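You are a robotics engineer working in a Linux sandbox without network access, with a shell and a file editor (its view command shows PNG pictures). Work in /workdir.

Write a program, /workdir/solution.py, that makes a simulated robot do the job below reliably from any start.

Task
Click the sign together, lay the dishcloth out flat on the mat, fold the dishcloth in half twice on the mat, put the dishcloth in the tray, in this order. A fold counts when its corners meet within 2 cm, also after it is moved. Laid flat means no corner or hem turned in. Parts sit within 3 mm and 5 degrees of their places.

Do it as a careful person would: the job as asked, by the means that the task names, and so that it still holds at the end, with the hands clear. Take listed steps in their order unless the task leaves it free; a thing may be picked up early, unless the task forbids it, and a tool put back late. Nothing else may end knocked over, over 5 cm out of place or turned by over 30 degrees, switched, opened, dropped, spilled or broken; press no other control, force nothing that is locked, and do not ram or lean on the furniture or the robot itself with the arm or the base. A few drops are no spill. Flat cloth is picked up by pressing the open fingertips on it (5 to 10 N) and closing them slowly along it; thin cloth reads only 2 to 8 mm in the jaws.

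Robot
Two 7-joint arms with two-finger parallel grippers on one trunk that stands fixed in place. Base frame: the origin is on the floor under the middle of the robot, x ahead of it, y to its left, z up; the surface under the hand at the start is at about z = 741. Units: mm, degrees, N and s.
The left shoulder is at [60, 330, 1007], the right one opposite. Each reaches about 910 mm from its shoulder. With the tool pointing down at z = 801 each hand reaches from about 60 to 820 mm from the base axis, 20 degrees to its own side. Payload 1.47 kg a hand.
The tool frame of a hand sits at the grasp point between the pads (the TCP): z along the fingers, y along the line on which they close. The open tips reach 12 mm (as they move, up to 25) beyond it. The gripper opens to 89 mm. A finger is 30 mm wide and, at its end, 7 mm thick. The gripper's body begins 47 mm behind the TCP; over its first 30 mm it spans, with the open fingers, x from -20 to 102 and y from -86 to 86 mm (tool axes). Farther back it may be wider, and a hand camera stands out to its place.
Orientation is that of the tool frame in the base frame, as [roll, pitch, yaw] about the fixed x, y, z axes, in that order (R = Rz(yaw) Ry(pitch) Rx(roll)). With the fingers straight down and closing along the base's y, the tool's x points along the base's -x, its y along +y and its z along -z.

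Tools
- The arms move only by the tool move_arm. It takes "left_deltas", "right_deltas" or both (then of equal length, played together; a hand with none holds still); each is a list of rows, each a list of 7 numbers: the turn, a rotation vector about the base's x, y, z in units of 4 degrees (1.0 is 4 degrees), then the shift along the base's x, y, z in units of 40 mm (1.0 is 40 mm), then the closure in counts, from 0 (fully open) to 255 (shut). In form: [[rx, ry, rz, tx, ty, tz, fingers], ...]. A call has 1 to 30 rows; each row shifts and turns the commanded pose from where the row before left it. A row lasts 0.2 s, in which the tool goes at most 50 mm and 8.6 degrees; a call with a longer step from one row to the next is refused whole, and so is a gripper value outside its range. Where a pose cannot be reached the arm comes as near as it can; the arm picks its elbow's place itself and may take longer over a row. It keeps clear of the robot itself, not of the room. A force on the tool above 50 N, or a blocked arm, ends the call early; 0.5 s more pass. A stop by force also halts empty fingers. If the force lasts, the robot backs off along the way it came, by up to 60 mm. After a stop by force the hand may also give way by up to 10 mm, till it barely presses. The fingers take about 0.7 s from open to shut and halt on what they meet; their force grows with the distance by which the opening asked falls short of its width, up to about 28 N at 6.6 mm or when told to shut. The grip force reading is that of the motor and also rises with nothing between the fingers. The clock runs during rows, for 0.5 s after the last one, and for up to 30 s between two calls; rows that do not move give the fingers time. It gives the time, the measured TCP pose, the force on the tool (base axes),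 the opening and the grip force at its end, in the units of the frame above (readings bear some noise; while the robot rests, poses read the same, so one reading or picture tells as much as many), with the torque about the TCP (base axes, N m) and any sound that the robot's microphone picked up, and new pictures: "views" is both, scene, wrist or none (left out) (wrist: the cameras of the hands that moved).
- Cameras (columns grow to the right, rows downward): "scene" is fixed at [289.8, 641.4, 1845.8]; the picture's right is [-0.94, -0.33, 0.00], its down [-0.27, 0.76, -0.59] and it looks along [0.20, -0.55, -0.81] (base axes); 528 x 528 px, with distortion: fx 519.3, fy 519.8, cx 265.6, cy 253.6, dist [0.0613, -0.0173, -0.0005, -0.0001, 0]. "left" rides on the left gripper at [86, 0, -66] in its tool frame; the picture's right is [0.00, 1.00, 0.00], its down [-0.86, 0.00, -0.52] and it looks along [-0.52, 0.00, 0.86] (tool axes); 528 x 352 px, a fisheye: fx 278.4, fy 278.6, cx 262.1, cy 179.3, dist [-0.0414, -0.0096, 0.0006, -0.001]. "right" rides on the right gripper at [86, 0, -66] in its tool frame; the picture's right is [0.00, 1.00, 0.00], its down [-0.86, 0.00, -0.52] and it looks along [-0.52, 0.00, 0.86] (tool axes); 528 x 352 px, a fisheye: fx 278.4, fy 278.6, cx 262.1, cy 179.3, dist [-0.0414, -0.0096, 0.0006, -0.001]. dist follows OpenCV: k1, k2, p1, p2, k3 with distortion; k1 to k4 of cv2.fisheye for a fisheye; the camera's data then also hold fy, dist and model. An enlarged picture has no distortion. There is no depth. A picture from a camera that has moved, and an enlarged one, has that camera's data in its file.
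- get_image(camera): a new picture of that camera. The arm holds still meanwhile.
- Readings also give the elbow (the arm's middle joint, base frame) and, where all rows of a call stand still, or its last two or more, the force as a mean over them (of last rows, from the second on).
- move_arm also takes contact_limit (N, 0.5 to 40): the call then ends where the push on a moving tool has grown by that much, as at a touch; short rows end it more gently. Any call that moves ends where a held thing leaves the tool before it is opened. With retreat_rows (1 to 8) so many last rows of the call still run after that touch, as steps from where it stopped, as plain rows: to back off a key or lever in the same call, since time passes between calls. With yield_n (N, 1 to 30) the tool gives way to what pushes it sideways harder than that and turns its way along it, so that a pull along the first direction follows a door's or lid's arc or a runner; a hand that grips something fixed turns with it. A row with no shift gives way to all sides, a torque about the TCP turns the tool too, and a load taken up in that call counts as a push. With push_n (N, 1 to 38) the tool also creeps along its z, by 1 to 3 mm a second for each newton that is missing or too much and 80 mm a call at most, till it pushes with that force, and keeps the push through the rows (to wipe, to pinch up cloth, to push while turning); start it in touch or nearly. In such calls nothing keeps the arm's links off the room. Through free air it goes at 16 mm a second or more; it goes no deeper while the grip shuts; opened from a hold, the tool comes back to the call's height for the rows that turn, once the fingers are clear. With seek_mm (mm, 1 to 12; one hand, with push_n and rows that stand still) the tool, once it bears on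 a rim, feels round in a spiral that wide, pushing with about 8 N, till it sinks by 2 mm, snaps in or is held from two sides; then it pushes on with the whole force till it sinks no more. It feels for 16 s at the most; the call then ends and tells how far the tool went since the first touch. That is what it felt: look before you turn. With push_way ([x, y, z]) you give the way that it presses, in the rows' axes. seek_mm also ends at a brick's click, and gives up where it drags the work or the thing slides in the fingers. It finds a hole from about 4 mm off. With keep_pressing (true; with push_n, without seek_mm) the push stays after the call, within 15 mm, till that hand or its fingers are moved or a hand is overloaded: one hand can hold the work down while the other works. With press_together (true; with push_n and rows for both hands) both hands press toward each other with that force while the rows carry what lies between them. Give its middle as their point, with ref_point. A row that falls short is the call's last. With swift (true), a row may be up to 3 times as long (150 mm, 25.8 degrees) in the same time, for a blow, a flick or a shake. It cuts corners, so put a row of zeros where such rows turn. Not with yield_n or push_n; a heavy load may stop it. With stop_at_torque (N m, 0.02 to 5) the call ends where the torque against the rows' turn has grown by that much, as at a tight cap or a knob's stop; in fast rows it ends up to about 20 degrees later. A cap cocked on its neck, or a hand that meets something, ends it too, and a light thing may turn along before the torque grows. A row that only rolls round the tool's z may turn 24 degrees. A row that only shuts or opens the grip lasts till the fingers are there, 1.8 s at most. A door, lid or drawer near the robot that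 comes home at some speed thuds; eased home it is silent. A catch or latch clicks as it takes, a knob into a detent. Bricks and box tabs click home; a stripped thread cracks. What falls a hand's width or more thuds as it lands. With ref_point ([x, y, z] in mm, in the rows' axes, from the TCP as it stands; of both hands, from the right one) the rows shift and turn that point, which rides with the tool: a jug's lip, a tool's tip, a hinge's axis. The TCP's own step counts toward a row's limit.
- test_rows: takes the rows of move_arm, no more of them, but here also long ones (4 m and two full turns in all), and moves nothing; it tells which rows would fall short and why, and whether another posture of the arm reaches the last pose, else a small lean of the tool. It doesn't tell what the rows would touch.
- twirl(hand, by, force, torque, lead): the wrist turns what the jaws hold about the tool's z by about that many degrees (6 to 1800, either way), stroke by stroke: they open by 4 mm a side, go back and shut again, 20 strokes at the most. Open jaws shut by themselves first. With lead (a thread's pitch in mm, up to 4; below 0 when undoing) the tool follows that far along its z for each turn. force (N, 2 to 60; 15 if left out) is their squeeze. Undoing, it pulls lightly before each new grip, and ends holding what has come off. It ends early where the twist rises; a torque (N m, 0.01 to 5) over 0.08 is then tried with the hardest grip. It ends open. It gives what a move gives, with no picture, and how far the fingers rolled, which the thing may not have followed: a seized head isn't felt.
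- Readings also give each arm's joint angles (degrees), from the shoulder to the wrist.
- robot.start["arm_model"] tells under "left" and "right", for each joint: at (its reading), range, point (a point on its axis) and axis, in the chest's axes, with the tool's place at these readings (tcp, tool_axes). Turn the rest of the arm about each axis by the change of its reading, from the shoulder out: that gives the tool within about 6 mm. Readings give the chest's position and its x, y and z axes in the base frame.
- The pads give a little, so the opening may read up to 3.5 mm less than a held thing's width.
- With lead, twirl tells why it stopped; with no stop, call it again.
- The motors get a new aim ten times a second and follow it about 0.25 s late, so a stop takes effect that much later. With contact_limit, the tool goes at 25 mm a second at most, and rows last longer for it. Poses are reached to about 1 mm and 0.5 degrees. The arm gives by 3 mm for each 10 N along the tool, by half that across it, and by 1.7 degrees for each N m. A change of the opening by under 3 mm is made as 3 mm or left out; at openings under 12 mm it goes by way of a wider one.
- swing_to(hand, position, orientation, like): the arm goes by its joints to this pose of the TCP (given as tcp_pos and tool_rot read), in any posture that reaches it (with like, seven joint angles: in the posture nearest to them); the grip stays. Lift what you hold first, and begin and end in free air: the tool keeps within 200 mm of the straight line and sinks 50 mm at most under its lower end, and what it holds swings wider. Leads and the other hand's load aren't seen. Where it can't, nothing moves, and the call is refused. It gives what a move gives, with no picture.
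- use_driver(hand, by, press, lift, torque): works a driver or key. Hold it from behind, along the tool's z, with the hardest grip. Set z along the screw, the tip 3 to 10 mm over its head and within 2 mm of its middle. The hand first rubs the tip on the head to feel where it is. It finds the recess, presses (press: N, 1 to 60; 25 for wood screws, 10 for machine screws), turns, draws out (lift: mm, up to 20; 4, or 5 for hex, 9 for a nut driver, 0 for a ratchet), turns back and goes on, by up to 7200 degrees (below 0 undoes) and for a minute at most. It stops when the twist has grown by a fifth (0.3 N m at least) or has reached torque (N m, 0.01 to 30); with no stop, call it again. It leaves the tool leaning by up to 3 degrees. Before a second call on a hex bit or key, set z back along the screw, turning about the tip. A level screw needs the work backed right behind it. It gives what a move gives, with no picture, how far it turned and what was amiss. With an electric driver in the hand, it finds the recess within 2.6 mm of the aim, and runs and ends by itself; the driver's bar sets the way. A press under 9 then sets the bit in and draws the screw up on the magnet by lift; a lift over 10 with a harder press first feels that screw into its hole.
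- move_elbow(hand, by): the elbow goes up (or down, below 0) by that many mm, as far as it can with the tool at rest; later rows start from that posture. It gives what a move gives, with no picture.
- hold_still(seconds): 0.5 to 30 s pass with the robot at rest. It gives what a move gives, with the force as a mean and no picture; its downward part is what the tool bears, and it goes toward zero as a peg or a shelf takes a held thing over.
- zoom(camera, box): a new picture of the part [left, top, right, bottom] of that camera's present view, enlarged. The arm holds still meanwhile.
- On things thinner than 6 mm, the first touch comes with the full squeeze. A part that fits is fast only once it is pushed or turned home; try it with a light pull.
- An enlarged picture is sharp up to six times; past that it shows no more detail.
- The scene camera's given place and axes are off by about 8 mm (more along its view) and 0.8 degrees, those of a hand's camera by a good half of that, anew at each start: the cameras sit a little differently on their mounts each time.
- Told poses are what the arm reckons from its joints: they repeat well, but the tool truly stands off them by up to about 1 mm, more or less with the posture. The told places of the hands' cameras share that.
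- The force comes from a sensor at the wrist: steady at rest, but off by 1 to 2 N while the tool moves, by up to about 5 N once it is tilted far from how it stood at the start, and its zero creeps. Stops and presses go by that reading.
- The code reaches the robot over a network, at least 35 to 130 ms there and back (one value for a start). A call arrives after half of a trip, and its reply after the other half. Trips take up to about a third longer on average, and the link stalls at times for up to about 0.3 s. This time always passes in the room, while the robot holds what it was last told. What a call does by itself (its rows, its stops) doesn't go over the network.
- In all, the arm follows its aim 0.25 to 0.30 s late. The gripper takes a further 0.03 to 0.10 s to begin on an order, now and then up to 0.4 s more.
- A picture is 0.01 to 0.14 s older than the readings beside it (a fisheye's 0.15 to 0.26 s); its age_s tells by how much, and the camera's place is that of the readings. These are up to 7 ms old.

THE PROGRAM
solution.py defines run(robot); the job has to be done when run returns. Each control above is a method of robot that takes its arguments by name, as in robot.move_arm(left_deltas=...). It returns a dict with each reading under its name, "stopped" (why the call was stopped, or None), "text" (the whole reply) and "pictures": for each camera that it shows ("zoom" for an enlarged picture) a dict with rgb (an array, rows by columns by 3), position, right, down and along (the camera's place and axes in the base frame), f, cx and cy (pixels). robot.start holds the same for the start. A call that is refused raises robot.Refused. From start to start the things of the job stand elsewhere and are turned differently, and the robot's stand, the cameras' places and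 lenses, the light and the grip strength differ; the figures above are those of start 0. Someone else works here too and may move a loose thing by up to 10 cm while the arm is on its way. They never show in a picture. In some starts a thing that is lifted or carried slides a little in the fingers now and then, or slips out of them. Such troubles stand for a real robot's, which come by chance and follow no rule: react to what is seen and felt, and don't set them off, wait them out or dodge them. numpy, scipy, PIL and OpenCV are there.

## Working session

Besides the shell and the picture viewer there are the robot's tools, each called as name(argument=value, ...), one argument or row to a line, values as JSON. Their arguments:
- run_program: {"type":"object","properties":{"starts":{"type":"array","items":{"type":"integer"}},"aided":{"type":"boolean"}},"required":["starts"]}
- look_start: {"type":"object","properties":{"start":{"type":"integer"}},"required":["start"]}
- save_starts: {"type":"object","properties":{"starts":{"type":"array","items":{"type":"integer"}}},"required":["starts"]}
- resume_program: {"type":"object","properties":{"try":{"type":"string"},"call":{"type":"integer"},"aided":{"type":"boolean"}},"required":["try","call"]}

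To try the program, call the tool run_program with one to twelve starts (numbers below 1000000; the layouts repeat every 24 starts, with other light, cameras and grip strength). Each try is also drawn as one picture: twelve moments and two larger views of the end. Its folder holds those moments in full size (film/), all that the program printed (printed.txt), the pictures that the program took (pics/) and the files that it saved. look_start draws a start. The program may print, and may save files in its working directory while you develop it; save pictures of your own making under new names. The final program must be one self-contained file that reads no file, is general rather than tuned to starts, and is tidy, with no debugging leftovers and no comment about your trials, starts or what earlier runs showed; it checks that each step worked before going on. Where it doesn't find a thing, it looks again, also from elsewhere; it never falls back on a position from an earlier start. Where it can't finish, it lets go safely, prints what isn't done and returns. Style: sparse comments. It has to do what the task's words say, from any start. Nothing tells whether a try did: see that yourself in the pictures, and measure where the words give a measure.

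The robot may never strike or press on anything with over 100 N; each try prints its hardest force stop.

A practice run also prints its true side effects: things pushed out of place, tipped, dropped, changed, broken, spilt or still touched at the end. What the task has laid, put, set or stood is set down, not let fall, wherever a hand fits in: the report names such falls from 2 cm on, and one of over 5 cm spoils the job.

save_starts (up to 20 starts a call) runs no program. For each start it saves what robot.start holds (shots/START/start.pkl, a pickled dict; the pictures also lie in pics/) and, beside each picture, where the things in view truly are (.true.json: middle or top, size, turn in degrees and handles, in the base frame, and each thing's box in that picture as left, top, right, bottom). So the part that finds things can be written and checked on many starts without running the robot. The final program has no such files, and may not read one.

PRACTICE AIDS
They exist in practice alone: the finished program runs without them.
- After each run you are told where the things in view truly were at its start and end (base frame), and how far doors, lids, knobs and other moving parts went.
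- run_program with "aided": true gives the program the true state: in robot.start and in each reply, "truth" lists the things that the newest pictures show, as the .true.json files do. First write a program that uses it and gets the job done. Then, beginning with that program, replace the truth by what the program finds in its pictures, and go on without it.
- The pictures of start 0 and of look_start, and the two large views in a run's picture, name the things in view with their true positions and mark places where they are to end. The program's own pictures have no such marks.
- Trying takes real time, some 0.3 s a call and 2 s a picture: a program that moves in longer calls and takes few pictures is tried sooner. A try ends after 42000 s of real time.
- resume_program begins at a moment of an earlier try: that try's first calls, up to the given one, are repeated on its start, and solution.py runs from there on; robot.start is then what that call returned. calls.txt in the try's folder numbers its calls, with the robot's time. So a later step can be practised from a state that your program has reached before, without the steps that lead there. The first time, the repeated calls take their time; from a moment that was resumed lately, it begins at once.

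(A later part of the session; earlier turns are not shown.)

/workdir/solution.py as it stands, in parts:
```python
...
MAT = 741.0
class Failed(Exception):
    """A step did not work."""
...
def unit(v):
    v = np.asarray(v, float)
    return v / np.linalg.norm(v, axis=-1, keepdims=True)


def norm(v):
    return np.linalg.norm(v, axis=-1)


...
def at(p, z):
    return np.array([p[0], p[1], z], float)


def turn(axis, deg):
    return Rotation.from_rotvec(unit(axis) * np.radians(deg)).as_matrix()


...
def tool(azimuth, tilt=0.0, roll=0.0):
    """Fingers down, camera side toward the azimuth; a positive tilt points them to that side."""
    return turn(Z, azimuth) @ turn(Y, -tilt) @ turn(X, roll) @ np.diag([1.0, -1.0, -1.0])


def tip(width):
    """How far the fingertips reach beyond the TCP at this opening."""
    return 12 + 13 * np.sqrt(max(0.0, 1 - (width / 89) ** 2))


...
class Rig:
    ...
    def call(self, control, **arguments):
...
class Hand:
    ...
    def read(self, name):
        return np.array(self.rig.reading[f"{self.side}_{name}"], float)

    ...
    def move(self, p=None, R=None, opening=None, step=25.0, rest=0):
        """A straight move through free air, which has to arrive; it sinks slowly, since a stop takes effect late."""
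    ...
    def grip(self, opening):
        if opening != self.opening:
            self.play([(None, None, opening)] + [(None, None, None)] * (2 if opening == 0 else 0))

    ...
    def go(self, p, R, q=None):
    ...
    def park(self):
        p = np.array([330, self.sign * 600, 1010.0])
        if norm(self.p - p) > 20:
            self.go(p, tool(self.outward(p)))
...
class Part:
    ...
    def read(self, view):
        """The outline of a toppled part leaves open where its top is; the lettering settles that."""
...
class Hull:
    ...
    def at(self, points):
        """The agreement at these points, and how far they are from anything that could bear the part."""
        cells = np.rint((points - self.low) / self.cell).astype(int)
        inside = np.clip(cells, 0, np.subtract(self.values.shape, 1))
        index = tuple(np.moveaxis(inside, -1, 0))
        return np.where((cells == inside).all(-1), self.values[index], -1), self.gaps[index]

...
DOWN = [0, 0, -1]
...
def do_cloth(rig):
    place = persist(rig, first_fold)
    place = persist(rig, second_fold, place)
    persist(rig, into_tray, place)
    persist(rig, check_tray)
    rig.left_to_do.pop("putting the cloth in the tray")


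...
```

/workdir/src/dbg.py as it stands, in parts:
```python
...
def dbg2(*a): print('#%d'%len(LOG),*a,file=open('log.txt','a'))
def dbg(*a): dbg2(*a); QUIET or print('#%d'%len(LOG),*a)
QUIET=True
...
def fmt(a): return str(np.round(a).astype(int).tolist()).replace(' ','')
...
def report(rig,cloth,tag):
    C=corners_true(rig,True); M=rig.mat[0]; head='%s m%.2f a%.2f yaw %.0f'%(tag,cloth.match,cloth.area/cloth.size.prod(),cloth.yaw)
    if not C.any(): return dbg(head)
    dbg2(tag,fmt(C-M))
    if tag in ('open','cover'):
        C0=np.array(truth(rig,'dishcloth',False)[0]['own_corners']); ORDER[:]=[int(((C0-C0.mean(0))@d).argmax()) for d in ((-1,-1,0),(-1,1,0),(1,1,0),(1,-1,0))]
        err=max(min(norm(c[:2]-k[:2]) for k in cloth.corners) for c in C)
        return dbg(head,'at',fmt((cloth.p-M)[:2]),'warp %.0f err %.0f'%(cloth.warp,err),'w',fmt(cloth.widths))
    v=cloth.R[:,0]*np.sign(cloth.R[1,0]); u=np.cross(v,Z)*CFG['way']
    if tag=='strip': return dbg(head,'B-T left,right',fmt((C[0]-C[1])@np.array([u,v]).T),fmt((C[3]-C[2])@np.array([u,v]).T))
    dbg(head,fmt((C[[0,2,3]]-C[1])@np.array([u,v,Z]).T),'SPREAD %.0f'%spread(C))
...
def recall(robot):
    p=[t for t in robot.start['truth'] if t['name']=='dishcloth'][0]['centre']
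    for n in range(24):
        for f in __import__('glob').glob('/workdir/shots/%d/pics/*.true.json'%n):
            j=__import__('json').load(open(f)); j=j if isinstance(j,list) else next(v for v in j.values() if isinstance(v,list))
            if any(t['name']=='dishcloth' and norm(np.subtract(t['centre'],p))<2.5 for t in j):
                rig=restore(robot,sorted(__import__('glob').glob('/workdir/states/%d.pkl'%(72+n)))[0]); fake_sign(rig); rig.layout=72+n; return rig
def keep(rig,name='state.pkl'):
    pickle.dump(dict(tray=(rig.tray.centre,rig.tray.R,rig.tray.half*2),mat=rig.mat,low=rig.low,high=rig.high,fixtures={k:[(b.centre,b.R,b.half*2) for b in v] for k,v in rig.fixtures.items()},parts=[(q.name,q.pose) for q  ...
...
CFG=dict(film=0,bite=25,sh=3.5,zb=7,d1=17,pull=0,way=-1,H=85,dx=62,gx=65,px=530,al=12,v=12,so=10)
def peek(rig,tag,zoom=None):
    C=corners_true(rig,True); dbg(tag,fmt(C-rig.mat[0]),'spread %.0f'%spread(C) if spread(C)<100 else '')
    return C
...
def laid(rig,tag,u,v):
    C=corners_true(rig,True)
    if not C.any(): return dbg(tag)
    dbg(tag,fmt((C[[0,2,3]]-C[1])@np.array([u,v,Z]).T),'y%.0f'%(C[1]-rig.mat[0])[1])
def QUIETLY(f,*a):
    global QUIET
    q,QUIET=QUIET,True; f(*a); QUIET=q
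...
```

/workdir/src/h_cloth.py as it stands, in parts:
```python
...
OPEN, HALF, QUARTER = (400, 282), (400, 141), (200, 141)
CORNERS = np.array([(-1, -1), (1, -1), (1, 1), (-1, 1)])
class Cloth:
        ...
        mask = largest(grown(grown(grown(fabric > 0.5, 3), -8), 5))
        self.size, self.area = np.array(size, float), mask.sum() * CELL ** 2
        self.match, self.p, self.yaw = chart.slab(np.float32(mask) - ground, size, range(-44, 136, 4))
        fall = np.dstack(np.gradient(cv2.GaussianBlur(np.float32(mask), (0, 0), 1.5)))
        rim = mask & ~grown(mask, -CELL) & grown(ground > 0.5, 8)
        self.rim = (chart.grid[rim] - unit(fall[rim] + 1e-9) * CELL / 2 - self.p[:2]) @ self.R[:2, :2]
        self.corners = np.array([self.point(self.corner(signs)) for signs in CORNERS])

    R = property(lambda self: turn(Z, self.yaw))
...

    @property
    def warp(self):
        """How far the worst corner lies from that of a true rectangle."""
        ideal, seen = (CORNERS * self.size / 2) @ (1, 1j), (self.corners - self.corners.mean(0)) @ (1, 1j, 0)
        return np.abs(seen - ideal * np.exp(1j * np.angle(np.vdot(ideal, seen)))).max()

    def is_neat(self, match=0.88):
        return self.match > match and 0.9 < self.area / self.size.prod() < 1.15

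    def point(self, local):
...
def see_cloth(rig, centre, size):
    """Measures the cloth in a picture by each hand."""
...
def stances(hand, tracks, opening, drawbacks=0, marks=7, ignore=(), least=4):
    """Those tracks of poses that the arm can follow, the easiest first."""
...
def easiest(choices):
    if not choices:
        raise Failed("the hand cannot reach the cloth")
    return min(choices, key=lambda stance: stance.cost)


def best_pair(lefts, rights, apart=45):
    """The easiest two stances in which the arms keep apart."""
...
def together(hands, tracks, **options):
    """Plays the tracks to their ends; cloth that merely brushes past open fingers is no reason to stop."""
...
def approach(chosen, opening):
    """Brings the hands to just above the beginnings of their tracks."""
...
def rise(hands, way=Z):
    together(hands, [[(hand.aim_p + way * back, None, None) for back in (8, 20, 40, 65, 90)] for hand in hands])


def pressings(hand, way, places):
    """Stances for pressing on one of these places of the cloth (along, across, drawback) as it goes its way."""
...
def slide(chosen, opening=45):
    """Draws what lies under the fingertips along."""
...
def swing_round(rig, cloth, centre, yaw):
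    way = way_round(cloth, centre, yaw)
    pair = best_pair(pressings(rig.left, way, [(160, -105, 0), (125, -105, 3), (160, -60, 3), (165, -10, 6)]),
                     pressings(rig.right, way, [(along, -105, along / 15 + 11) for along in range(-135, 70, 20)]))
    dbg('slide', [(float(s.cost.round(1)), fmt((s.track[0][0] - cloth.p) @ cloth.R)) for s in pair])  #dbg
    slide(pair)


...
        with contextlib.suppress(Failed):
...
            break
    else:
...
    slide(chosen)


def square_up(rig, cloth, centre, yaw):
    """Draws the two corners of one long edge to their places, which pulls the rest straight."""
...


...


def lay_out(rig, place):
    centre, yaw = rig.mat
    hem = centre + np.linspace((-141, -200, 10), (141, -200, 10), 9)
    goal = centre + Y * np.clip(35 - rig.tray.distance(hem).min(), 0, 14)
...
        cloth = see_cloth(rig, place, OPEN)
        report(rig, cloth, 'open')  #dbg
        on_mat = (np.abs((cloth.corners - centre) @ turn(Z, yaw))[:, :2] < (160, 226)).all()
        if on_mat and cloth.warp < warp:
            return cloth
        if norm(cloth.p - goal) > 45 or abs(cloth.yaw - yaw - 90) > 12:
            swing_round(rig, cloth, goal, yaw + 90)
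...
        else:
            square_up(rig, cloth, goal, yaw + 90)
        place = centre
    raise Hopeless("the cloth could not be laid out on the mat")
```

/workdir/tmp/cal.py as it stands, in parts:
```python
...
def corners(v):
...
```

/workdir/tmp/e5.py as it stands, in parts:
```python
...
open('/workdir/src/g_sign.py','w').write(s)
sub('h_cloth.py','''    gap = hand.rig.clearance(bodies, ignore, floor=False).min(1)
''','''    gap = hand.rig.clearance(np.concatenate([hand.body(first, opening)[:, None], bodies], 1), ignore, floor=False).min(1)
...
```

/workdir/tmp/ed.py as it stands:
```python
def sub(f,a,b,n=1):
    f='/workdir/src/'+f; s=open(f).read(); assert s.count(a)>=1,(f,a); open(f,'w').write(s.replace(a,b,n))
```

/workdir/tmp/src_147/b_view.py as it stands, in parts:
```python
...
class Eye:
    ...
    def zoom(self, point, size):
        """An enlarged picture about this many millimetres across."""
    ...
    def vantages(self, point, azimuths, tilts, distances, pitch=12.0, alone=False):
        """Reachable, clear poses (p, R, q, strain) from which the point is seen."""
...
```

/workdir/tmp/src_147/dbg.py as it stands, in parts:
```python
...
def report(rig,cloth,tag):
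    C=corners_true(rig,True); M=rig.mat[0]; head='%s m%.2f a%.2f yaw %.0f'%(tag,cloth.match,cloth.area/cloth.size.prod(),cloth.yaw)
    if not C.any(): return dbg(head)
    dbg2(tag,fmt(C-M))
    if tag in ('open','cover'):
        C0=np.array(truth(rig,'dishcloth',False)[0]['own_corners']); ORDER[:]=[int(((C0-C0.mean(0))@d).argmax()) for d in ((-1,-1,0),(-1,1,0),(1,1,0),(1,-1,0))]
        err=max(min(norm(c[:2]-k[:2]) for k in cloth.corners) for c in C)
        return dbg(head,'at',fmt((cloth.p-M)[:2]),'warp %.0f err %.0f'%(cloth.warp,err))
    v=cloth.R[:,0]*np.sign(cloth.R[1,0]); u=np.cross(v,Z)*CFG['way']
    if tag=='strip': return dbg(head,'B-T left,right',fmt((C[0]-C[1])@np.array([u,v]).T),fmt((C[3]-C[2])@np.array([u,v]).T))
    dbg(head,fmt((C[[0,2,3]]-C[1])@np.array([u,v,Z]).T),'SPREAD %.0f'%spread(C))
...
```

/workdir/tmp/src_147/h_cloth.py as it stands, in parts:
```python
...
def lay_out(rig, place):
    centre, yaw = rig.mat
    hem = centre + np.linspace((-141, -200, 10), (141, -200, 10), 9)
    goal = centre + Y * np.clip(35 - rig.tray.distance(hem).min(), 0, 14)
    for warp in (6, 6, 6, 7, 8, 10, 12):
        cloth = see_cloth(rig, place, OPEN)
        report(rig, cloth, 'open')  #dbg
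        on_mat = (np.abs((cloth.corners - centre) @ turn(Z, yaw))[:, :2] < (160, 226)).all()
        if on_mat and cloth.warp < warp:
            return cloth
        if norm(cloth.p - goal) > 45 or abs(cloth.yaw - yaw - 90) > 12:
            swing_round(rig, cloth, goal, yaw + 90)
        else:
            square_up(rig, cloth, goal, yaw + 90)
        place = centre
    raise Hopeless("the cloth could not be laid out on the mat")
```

```bash
cd /workdir; cat src/e_chart.py
```

```text
# ---------------------------------------------------------------- finding things

# Ranges of log R/G, log B/G and log G, each less the table's own.
SHADES = {
    "table": ((-0.09, 0.06), (-0.10, 0.20), (-1.2, 0.5)),
    "mat": ((0.04, 0.135), (-0.32, -0.19), (-0.3, 0.5)),
    "tray": ((-0.14, 0.15), (-0.45, -0.15), (0.42, 2)),
    "paper": ((0.11, 0.25), (-0.30, -0.12), (0.05, 2)),
    "black": ((0.08, 0.26), (-0.25, -0.09), (-1.5, -0.1)),
    "steel": ((0.09, 0.24), (-0.225, -0.08), (0.0, 2)),
    "grey": ((0.08, 0.26), (-0.25, -0.08), (-1.7, 0.5)),
    "red": ((0.62, 3), (-0.45, 0.05), (-1.5, 0.3)),
    "yellow": ((0.1, 0.55), (-3, -0.58), (-1, 2)),
    "brown": ((0.27, 0.62), (-0.95, -0.37), (-0.9, 0.6)),
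    "cloth": ((0.145, 3), (-0.37, -0.19), (-1.3, 2)),
}
CELL = 2.0
KIT = ((Foot, 1), (Card, 1), (Clip, 1), (Frame, 1), (Post, 2))
OUTLOOKS = {"left": ((430, 400), (640, 420), (640, 140)), "right": ((640, -60), (640, -350), (440, -130))}


def shades(view):
    """The picture's colours less those of the table, which is the bluest large thing in it.

    Burnt-out white is taken for cloth next to red stripes, and for the tray or paper elsewhere.
    """
    rgb = cv2.GaussianBlur(view.rgb, (0, 0), 0.9)
    r, g, b = np.log(rgb + 4).transpose(2, 0, 1)
    colours = np.stack([r - g, b - g, g], -1)
    lit = colours[g > np.percentile(g, 90) - 1.3]
    blueness = lit[:, 1] - lit[:, 0]
    mode = np.percentile(blueness, 96)
    for _ in range(3):
        mode = np.median(blueness[np.abs(blueness - mode) < 0.08])
    colours -= np.median(lit[np.abs(blueness - mode) < 0.08], 0)
    burnt = (rgb.max(-1) > 243) & (rgb.min(-1) > 180)
    striped = cv2.dilate(np.uint8(colours[..., 0] > 0.35), np.ones((31, 31)))[burnt]
    colours[burnt] = np.where(striped[:, None], (0.27, -0.27, 1), (0.13, -0.27, 1))
    return colours


def matches(colours, shade):
    low, high = np.transpose(SHADES[shade])
    return ((colours > low) & (colours < high)).all(-1)


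def grown(mask, mm):
    """The mask grown by so many millimetres, or shrunk if below zero."""
    if mm < 0:
        return ~grown(~mask, -mm)
    return cv2.distanceTransform(np.uint8(~mask), cv2.DIST_L2, 5) <= mm / CELL


def largest(mask):
    _, labels, stats, _ = cv2.connectedComponentsWithStats(np.uint8(mask))
    return labels == 1 + stats[1:, 4].argmax() if len(stats) > 1 else mask


def footprint(pieces, half):
    mask = np.zeros((2 * half + 1, 2 * half + 1), np.uint8)
    for piece in pieces:
        cv2.fillConvexPoly(mask, cv2.convexHull(np.int32((piece[:, 1::-1] / CELL + half) * 16)), 1, shift=4)
    return mask > 0


def share(layer, mask):
    """The mean of a layer under a mask, for each place of the mask."""
    return cv2.filter2D(layer, -1, np.float32(mask) / mask.sum(), borderType=cv2.BORDER_CONSTANT)


class Chart:
    """The table seen from above, put together from wide pictures."""

    def __init__(self, views, low=(130, -720), high=(1030, 800)):
        self.views = views
        self.grid = np.stack(np.meshgrid(*(np.arange(a, a + (b - a) // (4 * CELL) * 4 * CELL - 1, CELL) for a, b in zip(low[:2], high[:2])), indexing="ij"), -1)
        self.colours = [shades(view) for view in views]
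        self.free = [~own_hand(view, 5 if view.mount.any() else 16) & (colours[..., 2] > -1.7)
                     for view, colours in zip(views, self.colours)]

    def cover(self, pieces, margin=5):
        """Leaves out whatever these pieces account for."""
        self.free = [free & ~stencil(view, pieces, margin) for view, free in zip(self.views, self.free)]

    def layer(self, shade, z):
        """For each cell at this height, how far the pictures show this shade there; steep views count most."""
        coarse = cv2.resize(self.grid, None, fx=0.25, fy=0.25)
        points = np.dstack([coarse, np.full(coarse.shape[:2], z)])
        shown, seen = 0, 0.02
        for view, colours, free in zip(self.views, self.colours, self.free):
            pixels, weight = (cv2.resize(np.float32(values), self.grid.shape[1::-1])
                              for values in (view.project(points), unit(view.origin - points)[..., 2] ** 6))
            both = cv2.remap(np.float32(np.dstack([matches(colours, shade) & free, free])), pixels, None, cv2.INTER_LINEAR)
            shown, seen = shown + both[..., 0] * weight, seen + both[..., 1] * weight
        return shown / seen

    def best(self, score, yaws):
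        """The best value, place and yaw of a map that is made for each yaw."""
        found = []
        for yaw in yaws:
            values = score(turn(Z, yaw))
            cell = np.unravel_index(values.argmax(), values.shape)
            found.append((values[cell], at(self.grid[cell], TABLE), yaw))
        return max(found, key=lambda way: way[0])

    def slab(self, evidence, size, yaws):
        piece = block((-size[0] / 2, size[0] / 2), (-size[1] / 2, size[1] / 2), (0,))

        def score(R):
            return share(evidence, footprint([piece @ R.T], int(norm(piece[0]) / CELL) + 2))

        return self.best(score, self.best(score, yaws)[2] + np.arange(-2, 2.1, 0.5))

    def find(self, kind, allowed, disturbed):
        """Score and pose for each way in which such a part may lie, the likeliest first."""
        found = [(self.spot(kind, R, allowed), handicap) for R, handicap in kind.lies if disturbed or kind is not Card or not handicap]
        return [way[0] for way in sorted(found, key=lambda way: way[1] - way[0][0])]

    def spot(self, kind, R, allowed):
        """Score and pose of the likeliest part of this kind that lies in orientation R, at any yaw."""
        model = kind(Z * 0, R)
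        pieces = placed(model.solid, -model.centre, R)
        floor, top, raised = np.vstack(pieces)[:, 2].min(), np.vstack(pieces)[:, 2].max(), kind.raised * model.upright
        cuts = [(self.layer(kind.shade, round(TABLE + raised + (top - floor) * level)),
                 [piece * kind.core for piece in pieces if piece[:, 2].min() <= floor + (top - floor) * level <= piece[:, 2].max()])
                for level in kind.levels]
        clutter = 0.5 * self.layer("cloth", 741) + self.layer("brown", 750) if kind is Post else 0

        def score(spin):
            masks = [footprint(placed(cut, 0, spin), 44) for _, cut in cuts]
            around = grown(masks[0], 20) & ~grown(masks[0], 10)
            inside = np.mean([share(layer, mask) for (layer, _), mask in zip(cuts, masks)], 0)
            return (inside - share(0.7 * cuts[0][0] + clutter, around)) * allowed

        value, p, yaw = self.best(score, range(0, 360 if kind is Frame else 180, 10))
        return value, (p + Z * (raised - floor) - turn(Z, yaw) @ model.centre, turn(Z, yaw) @ R)


def look_over(rig, shift=0):
    """Wide pictures of the whole table, each with the camera that took it."""
    views = {}
    for hand in rig.hands:
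        hand.other.park()
        hand.grip(89)
        for place in OUTLOOKS[hand.side]:
            place = at(place, TABLE) + shift * Y - abs(shift) * X
            R = tool(0 if place[0] > 560 else hand.outward(place), 31)
            hand.go(hand.eye.pose(place, R, 390), R)
            views[hand.eye.wide()] = hand.eye
    return views


def find_furniture(rig, chart):
    """Places the table's edges, the mat, the leaflet and the carton."""
    table, paper = chart.layer("table", 741), chart.layer("paper", 741)
    rig.low, rig.high = np.percentile(chart.grid[grown(grown(table > 0.5, -8), 8)], (0.05, 99.95), axis=0)
    sure, p, yaw = chart.slab(chart.layer("mat", 741) - table, (330, 460), range(-16, 17, 4))
    rig.mat = at(p, MAT), yaw

    def foot_line(R):
        bands = ([block((0, 24), (-210, 210), (0,))], [block((-20, 0), (-210, 210), (0,))],
                 [block((0, 24), (212 * s, 240 * s), (0,)) for s in (1, -1)])
        return sum(share(layer, footprint(placed(band, 0, R), 130)) for layer, band in zip((paper, table, table / 2), bands))

    upright, p, yaw = chart.best(foot_line, range(-40, 41, 2))
    if sure < 0.5 or upright < 1.5:
        raise Failed("the mat and the leaflet are not in sight")
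    R = turn(Z, yaw)
    rig.fixtures = {"leaflet": [Box(p + R @ (96 + 46 * s, 0, 133), R @ turn(Y, -19 * s), (12, 424, 284)) for s in (-1, 1)]}
    brown = largest(grown(grown(chart.layer("brown", 810) > 0.5, -25), 25))
    if brown.any():
        middle, size, yaw = cv2.minAreaRect(np.float32(chart.grid[brown]))
        rig.fixtures["carton"] = [Box(at(middle, TABLE + 58), turn(Z, yaw), (*np.maximum(np.add(size, 30), 200), 116))]


def walls(tray):
    return [Box(tray.centre + tray.R[:, axis] * sign * (tray.half[axis] - inset), tray.R @ turn((Y, -X)[axis], sign * lean),
                np.where(np.arange(3) == axis, 6, (*(2 * tray.half[:2]), 64 / cos(lean))))
            for axis, inset, lean in ((0, 33, 45), (1, 22, 32)) for sign in (1, -1)]


def find_tray(rig, chart):
    evidence = chart.layer("tray", 803) - chart.layer("table", 803) - chart.layer("mat", 803)
    evidence -= chart.grid[..., 1] > rig.mat[0][1] - 150
    sure, p, yaw = chart.slab(evidence, (406, 274), range(-90, 90, 4))
    dbg2('tray sure %.2f' % sure, p, yaw)  #dbg
    if sure < 0.3:
        raise Failed("the tray is not in sight")
    rig.tray = Box(p + Z * 32, turn(Z, yaw), (412, 280, 64))
    rig.fixtures["tray"] = walls(rig.tray)


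def mask_known(rig, chart, sought=None):
    """Covers all that is known in the pictures and returns the cells in which a part could be."""
    lettering = Box(rig.mat[0] - heading(rig.mat[1]) * 141, turn(Z, rig.mat[1]), (16, 120, 1))
    floor = Box(at(rig.tray.centre, TABLE), rig.tray.R, (290, 200, 1))
    for view, free in zip(chart.views, chart.free):
        ground = view.onto(np.indices(view.size).T, TABLE)[..., :2]
        free &= ((ground > rig.low + 10) & (ground < rig.high - 10)).all(-1)
    for box in itertools.chain([lettering, floor], *(boxes for name, boxes in rig.fixtures.items()
                                                     if name != "block" or type(sought) is not Card)):
        chart.cover([box.lattice()], 4)
    for part in rig.parts:
        if not part.stands_on(sought):
            chart.cover(part.pieces(), 2)
    allowed = ((chart.grid > rig.low + 25) & (chart.grid < rig.high - 25)).all(-1)
    return allowed & (rig.fixtures["leaflet"][0].distance(np.dstack([chart.grid, np.full(allowed.shape, TABLE)])) > 4)


def find_parts(rig, views):
    """Adds the parts that are not accounted for, leaving out places where a closer look has shown nothing."""
    chart = Chart(views, rig.low, rig.high)
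    free = mask_known(rig, chart) * np.clip(1.25 - norm(chart.grid - rig.mat[0][:2]) / 1500, 0, 1)
    for kind, count in KIT:
        allowed = free.copy()
        for part in rig.doubted:
            allowed *= (norm(chart.grid - part.centre[:2]) > 30) | (type(part) is not kind)
        for _ in range(count - len(rig.all(kind))):
            sure, pose = chart.find(kind, allowed, rig.disturbed)[0]
            if sure > 0.33:
                rig.parts.append(kind(*pose))
                chart.cover(rig.parts[-1].pieces(), 6)


def settle_on(rig, part, views, reach):
    """Fits a part that rests on the table; returns the share of its outline that the pictures confirm."""
    lean, rise = 3 if type(part) is Card and part.in_block else 0, 0.3 if views[0].mount.any() else 5
    return measure(rig, part, views, (reach, reach, rise), (lean, 0, reach),
                   [r for r in (12, 8, 5, 3, 2, 1, 0.6) if r <= 1.5 * reach], turn(Z, bearing(part.R[:, 0])))


def recognise(rig, part, eye):
    """Searches for the part around its last place and measures it."""
    kind, before = type(part), part.pose
    chart = Chart([eye.wide()], part.centre - 170, part.centre + 170)
    nearness = np.clip(1.1 - norm(chart.grid - part.centre[:2]) / 400, 0, 1)
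    found = chart.find(kind, mask_known(rig, chart, part) * nearness, rig.disturbed)
    if found[0][0] < 0.25:
        return False
    sightings = [kind(p, R @ turn(Z, 180) if kind is Foot and R[:, 0] @ part.R[:, 0] < 0 else R)
                 for sure, (p, R) in found[:None if rig.disturbed else 1] if sure > 0.25]
    view, fits = eye.zoom(sightings[0].centre, 170), []
    for guess in (guess for sighting in sightings for guess in sighting.guesses()):
        part.place(*guess)
        fits.append((settle_on(rig, part, [view], 6) - 0.17 * (kind is Post and part.upright), part.pose))
    support, pose = max(fits, key=lambda way: way[0])
    part.confirmed = support > 0.63
    part.place(*(pose if part.confirmed else before))
    if part.confirmed:
        part.read(view)
        chart.cover(part.pieces(), 3)
        cloth = grown(grown(chart.layer("cloth", TABLE + 5) > 0.5, -6), 6)
        part.touches_cloth = (cloth & (norm(chart.grid - part.centre[:2]) < 30)).sum() > 10
        dbg2('near cloth', part.name, np.min(norm(chart.grid - part.centre[:2])[cloth], initial=200).round(), part.touches_cloth)  #dbg
        if kind is Card and part.in_block:
            rig.fixtures["block"] = [Box(at(part.p, TABLE + 10), turn(Z, bearing(part.R[:, 0])), (76, 28, 20))]
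    return part.confirmed


def inspect(rig, part):
    """Looks at a part from close by, from several places if need be; tells whether it is there."""
    hands = sorted((hand for hand in rig.hands if not hand.held), key=lambda hand: norm(part.p - hand.chain.shoulder))
    tried = []
    for hand in hands:
        spots = hand.eye.vantages(part.centre, hand.outward(part.p) + np.arange(-70, 71, 35), (20, 35, 50, 65), (250,), alone=True)

        def drawback(spot):
            camera = spot[0] + spot[1] @ hand.eye.place
            ray = unit(part.centre - camera)
            hidden = np.any([box.hides(camera, part.pieces()[0], 4) for box in neighbours(rig, part)], 0).mean()
            askance = abs(abs(ray @ part.R[:, 1]) - part.facing) * (abs(part.R[2, 1]) < 0.5)
            return (spot[3] + 8 * (1 + ray[2]) + 12 * askance + 15 * hidden
                    + sum(max(0, 40 - norm(turn_between(R, spot[1]))) for R in tried) / 4)

        for _ in range(min(len(spots), 3 - len(tried))):
            spot = min(spots, key=drawback)
            tried.append(spot[1])
            hand.other.park()
            hand.grip(89)
            hand.go(*spot[:3])
            if recognise(rig, part, hand.eye):
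                return True
    return False


def take_stock(rig, views, kinds):
    """Finds parts in the wide pictures and keeps those of these kinds only if a closer look bears them out."""
    for _ in range(4):
        find_parts(rig, views)
        wrong = [part for kind in kinds for part in rig.all(kind) if not (part.host or part.confirmed or inspect(rig, part))]
        rig.doubted += wrong
        rig.parts = [part for part in rig.parts if part not in wrong]
        if not wrong:
            return


def votes(rig, kind, view):
    """What each pixel says for or against a part of this kind along its ray.

    What known things hide does not count against it, and a ground that may have its shade counts less for it.
    """
    colours, mat = shades(view), Box(rig.mat[0], turn(Z, rig.mat[1]), (340, 470, 1))
    top = block(*np.transpose([rig.low, rig.high]), (TABLE,))
    ground = view.onto(np.indices(view.size).T, TABLE)
    doubtful = ((ground < top[0] - Z) | (ground > top[-1] + Z)).any(-1)
    doubtful |= stencil(view, [box.lattice() for name in ("leaflet", "carton") for box in rig.fixtures.get(name, [])], 2)
    match = matches(colours, kind.shade) | matches(colours, "grey") & (mat.distance(ground) > 3) & (kind is Frame)
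    known = [piece for part in rig.parts for piece in part.pieces()] + [box.lattice() for box in rig.fixtures.get("block", [])]
    alike = [piece for part in rig.parts if part.shade == kind.shade for piece in part.pieces()]
    return np.where(match, 1 - 0.6 * doubtful, -2.0 * ~stencil(view, known, 1)) * ~stencil(view, alike, 2) * ~own_hand(view, 5)


class Hull:
    """For each cell of space, how far the pictures agree on a part of this kind there."""

    def __init__(self, rig, kind, views, low, high, cell):
        self.foot, self.kind, self.low, self.cell = rig.all(Foot)[0], kind, at(np.maximum(low[:2], rig.low + 20), TABLE + 1), cell
        spans = [np.arange(a, b, cell) for a, b in zip(self.low, at(np.minimum(high[:2], rig.high - 20), TABLE + 200))]
        self.grid = np.stack(np.meshgrid(*spans, indexing="ij"), -1)
        total = sum(cv2.remap(np.float32(votes(rig, kind, view)), np.float32(view.project(self.grid)).reshape(len(self.grid), -1, 2),
                              None, cv2.INTER_LINEAR) for view in views)
        self.values, leaflet = np.clip(total / 3, -1, 1).reshape(self.grid.shape[:3]), rig.fixtures["leaflet"][0]
        live, self.gaps = self.values > -1, np.full(self.values.shape, 99.0)
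        self.gaps[live] = rig.clearance(np.pad(self.grid[live], ((0, 0), (0, 1)))[:, None])
        behind = (self.grid - leaflet.centre) @ leaflet.R
        self.values[(self.gaps < -2) | (behind[..., 0] > 0) & (np.abs(behind[..., 1]) < 220)] = -1

    def at(self, points):
        """The agreement at these points, and how far they are from anything that could bear the part."""
        cells = np.rint((points - self.low) / self.cell).astype(int)
        inside = np.clip(cells, 0, np.subtract(self.values.shape, 1))
        index = tuple(np.moveaxis(inside, -1, 0))
        return np.where((cells == inside).all(-1), self.values[index], -1), self.gaps[index]

    def tumbled(self):
        """Scores and poses of the part in any orientation, found by letting random ones climb."""
        rng, model = np.random.default_rng(0), self.kind(0 * Z, np.eye(3))
        points, seeds = model.marrow(), self.grid[self.values > 0.35]
        if not len(seeds):
            return []

        def score(centres, turns):
            values, gaps = self.at(np.einsum("nij,kj->nki", turns.as_matrix(), points) + centres[:, None])
            return values.mean(1) - np.clip(gaps.min(1) - 6, 0, 40) / 40 - norm((centres - self.foot.p)[:, :2]) / 2000

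        turns = Rotation.from_quat(rng.normal(size=(20000, 4)))
        centres = rng.choice(seeds, len(turns)) - turns.apply(rng.choice(points, len(turns)))
        scores = score(centres, turns)
        for spread in np.repeat((8, 5, 3, 2, 1), 12):
            best = scores.argsort()[-int(80 * spread):]
            centres, turns, scores = centres[best], turns[best], scores[best]
            moved = centres + rng.normal(0, spread / 2, centres.shape)
            turned = Rotation.from_rotvec(rng.normal(0, spread / 50, centres.shape)) * turns
            now = score(moved, turned)
            better = now > scores
            centres[better], scores[better] = moved[better], now[better]
            turns = Rotation.from_quat(np.where(better[:, None], turned.as_quat(), turns.as_quat()))
        return [(value, (centre - R @ model.centre, R)) for value, centre, R in zip(scores, centres, turns.as_matrix())]

    def perched(self):
        """Scores and poses of a post that stands on the foot; only its top shows."""
        places = block(range(-50, 51, 2), range(-24, 25, 2), (14,)) @ self.foot.R.T + self.foot.p
        scores = self.at(places[:, None] + barrel([(6, 60), (3, 60), (2, 68)]))[0].mean(1)
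        return [(scores.max(), (places[scores.argmax()], np.eye(3)))]

    def likeliest(self, count):
        """The best few poses that differ from each other, as parts."""
        found = []
        for score, pose in sorted(self.tumbled() + (self.perched() if self.kind is Post else []), key=lambda way: -way[0]):
            part = self.kind(*pose)
            if score > 0.1 and all(norm(part.centre - other.centre) > 8 or abs(part.R[:, 2] @ other.R[:, 2]) < 0.9 for other in found):
                found.append(part)
                dbg2('  hull', part.name, round(float(score), 2), fmt(part.centre), fmt(part.R.T * 100))  #dbg
                if len(found) == count:
                    break
        return found


def circle(rig, point):
    """Wide and enlarged pictures of a place from up to four different sides."""
    wides, zooms, rays = [], [], []
    for hand in sorted(rig.hands, key=lambda hand: -norm(point - hand.chain.shoulder)):
        spots = hand.eye.vantages(point, hand.outward(point) + np.arange(-90, 91, 30), (10, 30, 50, 65), (250,), alone=True)
        spots = [(spot, unit(point - spot[0] - spot[1] @ hand.eye.place)) for spot in spots]
        for _ in range(min(len(spots), 4 - len(rays) if rays or norm(point - hand.chain.shoulder) < norm(point - hand.other.chain.shoulder) else 2)):
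            spot, ray = min(spots, key=lambda way: way[0][3] / 40 - min((norm(way[1] - ray) for ray in rays), default=0) + 0.5 * way[1][2])
            rays.append(ray)
            with contextlib.suppress(Failed):
                hand.other.park()
                hand.grip(89)
                hand.go(*spot[:3])
                wides.append(hand.eye.wide())
                zooms.append(hand.eye.zoom(point, 170))
    return wides, zooms


def examine(rig, kind, centre, expected=()):
    """Looks from several sides for a part that rests at this place in whatever way; adds and returns it if it is there."""
    (wides, zooms), foot, fits = circle(rig, centre), rig.all(Foot)[0], []
    if KEEP_HUNT: pickle.dump(dict(kind=kind.__name__, centre=centre, expected=[q.pose for q in expected], views=[[({**v.picture, 'rgb': cv2.imencode('.png', v.picture['rgb'])[1]}, v.p, v.R, v.width, v.mount) for v in vs] for vs in (wides, zooms)]), open('hunt%d.pkl' % len(LOG), 'wb')); keep(rig, 'huntstate%d.pkl' % len(LOG))  #dbg
    if not wides:
        return None
    if expected:
        settle_on(rig, foot, zooms, 4)
    hull = Hull(rig, kind, wides, centre - 90, centre + 90, 2.5)
    for sighting in (*expected, *hull.likeliest(3)):
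        for part in (kind(*guess) for guess in sighting.guesses()[:None if kind is Post else 1]):
            rig.parts.append(part)
            support = measure(rig, part, zooms, (4, 4, 4), (5, 5, 5))
            fits.append((support + 0.2 * hull.at(part.marrow() @ part.R.T + part.centre)[0].mean(), rig.parts.pop()))
    support, part = max(fits, key=lambda way: way[0], default=(0, None))
    if support < 0.58:
        return None
    part.read(max(zooms, key=lambda view: abs(view.axes[2] @ part.R[:, 1])))
    part.confirmed = True
    rig.parts.append(part)
    dbg('HUNTED', part.name, round(support, 2), fmt(part.centre), fmt(part.R.T * 100))  #dbg
    return part


def hunt(rig, kind, views):
    """Searches the table for a part that has come to rest in some odd way, leaning or lying on other things."""
    table = Hull(rig, kind, views, rig.low, rig.high, 5)
    for _ in range(3):
        rough = table.likeliest(1)
        if not rough or examine(rig, kind, rough[0].centre):
            return
        table.values[norm(table.grid - rough[0].centre) < 45] = -1


def survey(rig):
    """Charts the table and calibrates both cameras on the sign's foot."""
    views = {}
    for shift in (0, 60, -60):
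        views.update(look_over(rig, shift))
        try:
            chart = Chart(list(views))
            find_furniture(rig, chart)
            find_tray(rig, chart)
            take_stock(rig, list(views), [Foot])
            for foot, hand in itertools.product(rig.all(Foot), rig.hands):
                if not hand.eye.calibrated:
                    calibrate(hand, foot)
        except Failed as why:
            print(f"Looking again: {why}.")
        if all(hand.eye.calibrated for hand in rig.hands):
            break
        rig.parts, rig.doubted = [], []
    else:
        raise Failed("the things on the table were not found")
    chart = Chart([view.mounted(eye.mount) for view, eye in views.items()])
    find_furniture(rig, chart)
    find_tray(rig, chart)
    rig.parts = rig.all(Foot)
    take_stock(rig, chart.views, [kind for kind, _ in KIT])
```

```bash
cd /workdir; cp -r src tmp/src_147
cd tmp; python3 - <<'P'
from ed import sub
sub('h_cloth.py','''def square_up(rig, cloth, centre, yaw):
    """Draws the two corners of one long edge to their places, which pulls the rest straight."""
    R = turn(Z, yaw)
    misses = CORNERS * OPEN / 2 - ((cloth.corners - centre) @ R)[:, :2]
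    pair = max(((1, 0), (2, 3)), key=lambda pair: sum(norm(misses[i]) + misses[i, 1] * CORNERS[i, 1] for i in pair))
    choices = []
    for hand, i in zip(rig.hands, pair):
        begin = cloth.corners[i] - R[:, :2] @ (CORNERS[i] * 36)
        end = begin + R[:, :2] @ (misses[i] + CORNERS[i] * (2, 0))
        choices.append(pressings(hand, np.linspace(at(begin, yaw), at(end, yaw), 8), [(0, 0, 0)]))
    dbg('square', pair, fmt(misses))  #dbg
    slide(best_pair(*choices))
''','''def draw_corners(rig, cloth, pairs, shifts, yaw):
    """Shifts two corners at once, each under one hand; the first pair that the hands can reach is taken."""
    R = turn(Z, yaw)[:, :2]
    begins = cloth.corners - CORNERS * 36 @ R.T
    ways = [np.linspace(at(begin, yaw), at(begin + R @ shift, yaw), 8) for begin, shift in zip(begins, shifts)]
    for pair in pairs:
        with contextlib.suppress(Failed):
            chosen = best_pair(*(pressings(hand, ways[i], [(0, 0, 0)]) for hand, i in zip(rig.hands, pair)))
            dbg('draw', pair, fmt(shifts), [float(s.cost.round(1)) for s in chosen])  #dbg
            break
    else:
        raise Failed("the hands cannot reach the cloth's corners")
    slide(chosen)


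def square_up(rig, cloth, centre, yaw):
    """Draws the two corners of one long edge to their places, which pulls the rest straight."""
    misses = CORNERS * OPEN / 2 - ((cloth.corners - centre) @ turn(Z, yaw))[:, :2]
    pairs = sorted(((1, 0), (2, 3)), key=lambda pair: -sum(norm(misses[i]) + misses[i, 1] * CORNERS[i, 1] for i in pair))
    draw_corners(rig, cloth, pairs, misses + CORNERS * (2, 0), yaw)


def widen(rig, cloth):
    """Pulls the narrower end taut, which draws a pleat out."""
    pairs = ((0, 3), (3, 0)) if cloth.widths[0] < cloth.widths[1] else ((1, 2), (2, 1))
    draw_corners(rig, cloth, pairs, CORNERS * (0, (OPEN[1] - cloth.widths.min()) / 2 + 10), cloth.yaw)
''')
sub('h_cloth.py','''    R = property(lambda self: turn(Z, self.yaw))

    @property
    def warp''','''    R = property(lambda self: turn(Z, self.yaw))
    widths = property(lambda self: norm(self.corners[[0, 1]] - self.corners[[3, 2]]))

    @property
    def warp''')
sub('h_cloth.py','''    for warp in (6, 6, 6, 7, 8, 10, 12):''','''    widened = False
    for warp in (6, 6, 6, 6, 7, 7, 8, 10, 12):''')
sub('h_cloth.py','''            swing_round(rig, cloth, goal, yaw + 90)
        else:
            square_up(rig, cloth, goal, yaw + 90)
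        place = centre''','''            swing_round(rig, cloth, goal, yaw + 90)
        elif widened := not widened and cloth.widths.min() < 270 and cloth.warp < 15:
            widen(rig, cloth)
        else:
            square_up(rig, cloth, goal, yaw + 90)
        place = centre''')
sub('dbg.py',"""'warp %.0f err %.0f'%(cloth.warp,err))""","""'warp %.0f err %.0f'%(cloth.warp,err),'w',fmt(cloth.widths))""")
P
cd ..; cat > dev/e75.py <<'E'

def side_look(rig,q):
    h=rig.left; P=q.corners[1]+q.R[:,1]*50-q.R[:,0]*15
    spots=h.eye.vantages(P,np.arange(-120,-39,20),(70,80,90),(230,),alone=True)
    if not spots: return dbg('no side view')
    s=min(spots,key=lambda s:s[3]+20*abs(unit(P-s[0]-s[1]@h.eye.place)[2]))
    h.other.park(); h.grip(89); h.go(*s[:3]); h.eye.zoom(P,190)
def pat(rig,q,inside,across,opening,push):
    p=q.corners[1]-q.R[:,0]*inside+q.R[:,1]*across+Z*(tip(opening)+22)
    base=q.yaw if opening else q.yaw+90
    tracks=[[(p,tool(base+s))]*2 for s in (0,180)]
    st=easiest([s for h in rig.hands for s in stances(h,tracks,opening)]); h=st.hand
    approach([st],opening); h.move(p-Z*12,step=3)
    together([h],[[(None,None,None)]*12],push_n=push,push_way=DOWN)
    dbg('z %.1f'%(h.p[2]-tip(opening)-MAT),h.force)
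    laid(rig,'pressed',np.cross(q.R[:,0],Z)*-1,q.R[:,0])
    rise([h]); rig.call('hold_still',seconds=8)
    laid(rig,'patted%d'%opening,np.cross(q.R[:,0],Z)*-1,q.R[:,0])
_put_away=put_away
def put_away(rig,q,bite):
    QUIETLY(side_look,rig,q)
    for a in CFG['pats']:
        try: pat(rig,q,*a)
        except Failed as why: dbg('patfail',why)
    QUIETLY(side_look,rig,q); rig.left.park()
    q=see_cloth(rig,q.p,QUARTER); report(rig,q,'quarter2')
    _put_away(rig,q,bite)
_lay_out=lay_out
def lay_out(rig,place):
    c=_lay_out(rig,place)
    if CFG.pop('pleat',0):
        e=CFG.get('end',1); pairs=((1,2),(2,1)) if e>0 else ((0,3),(3,0))
        draw_corners(rig,c,pairs,CORNERS*(0,-30),c.yaw); c=_lay_out(rig,rig.mat[0])
    return c
def run(robot):
    global QUIET; c=CFG; QUIET=True
    rig=recall(robot); keep(rig); rig.left_to_do=collections.defaultdict(int,{"putting the cloth in the tray":0})
    line=[l for l in open('/workdir/dev/cfgs.txt') if l.startswith(('%d '%rig.layout,'* '))][0].split(' ',1)[1].strip(); dbg2('CFG',line)
    c.update(eval('dict(%s)'%line))
    try: do_cloth(rig)
    except (Failed,Hopeless) as why: print('FAILED',why); peek(rig,'end')
E
cat > dev/cfgs.txt <<'E'
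72 pats=[(14,14,0,6),(12,50,60,8)],pleat=1,end=1
73 pats=[(12,50,60,8),(14,14,0,6)],pleat=1,end=-1
75 pats=[(14,14,0,6),(12,50,60,8)],pleat=1,end=1
76 pats=[(12,50,60,8),(14,14,0,6)],pleat=1,end=1
77 pats=[(30,25,0,15),(8,14,0,15)]
78 pats=[(8,14,0,15),(30,25,0,15)],pleat=1,end=-1
79 pats=[(14,14,0,6),(12,50,60,8)]
80 pats=[(12,50,60,8),(14,14,0,6)]
E
./mk.sh e75; python3 -c "import ast;ast.parse(open('solution.py').read())"; grep -n "def vantages" -A22 src/b_view.py; python3 --version
```

```text
74:    def vantages(self, point, azimuths, tilts, distances, pitch=12.0, alone=False):
75-        """Reachable, clear poses (p, R, q, strain) from which the point is seen."""
76-        hand = self.hand
77-        poses = [(self.pose(point, tool(azimuth, tilt), distance, pitch), tool(azimuth, tilt))
78-                 for azimuth in azimuths for tilt in tilts for distance in distances]
79-        q, strain = hand.chain.postures(*map(np.array, zip(*poses)))
80-        clear = hand.room(q, 89, alone=alone) > 12
81-        return [(*pose, q[i], strain[i]) for i, pose in enumerate(poses) if clear[i] and strain[i] < 9]
Python 3.13.15
```

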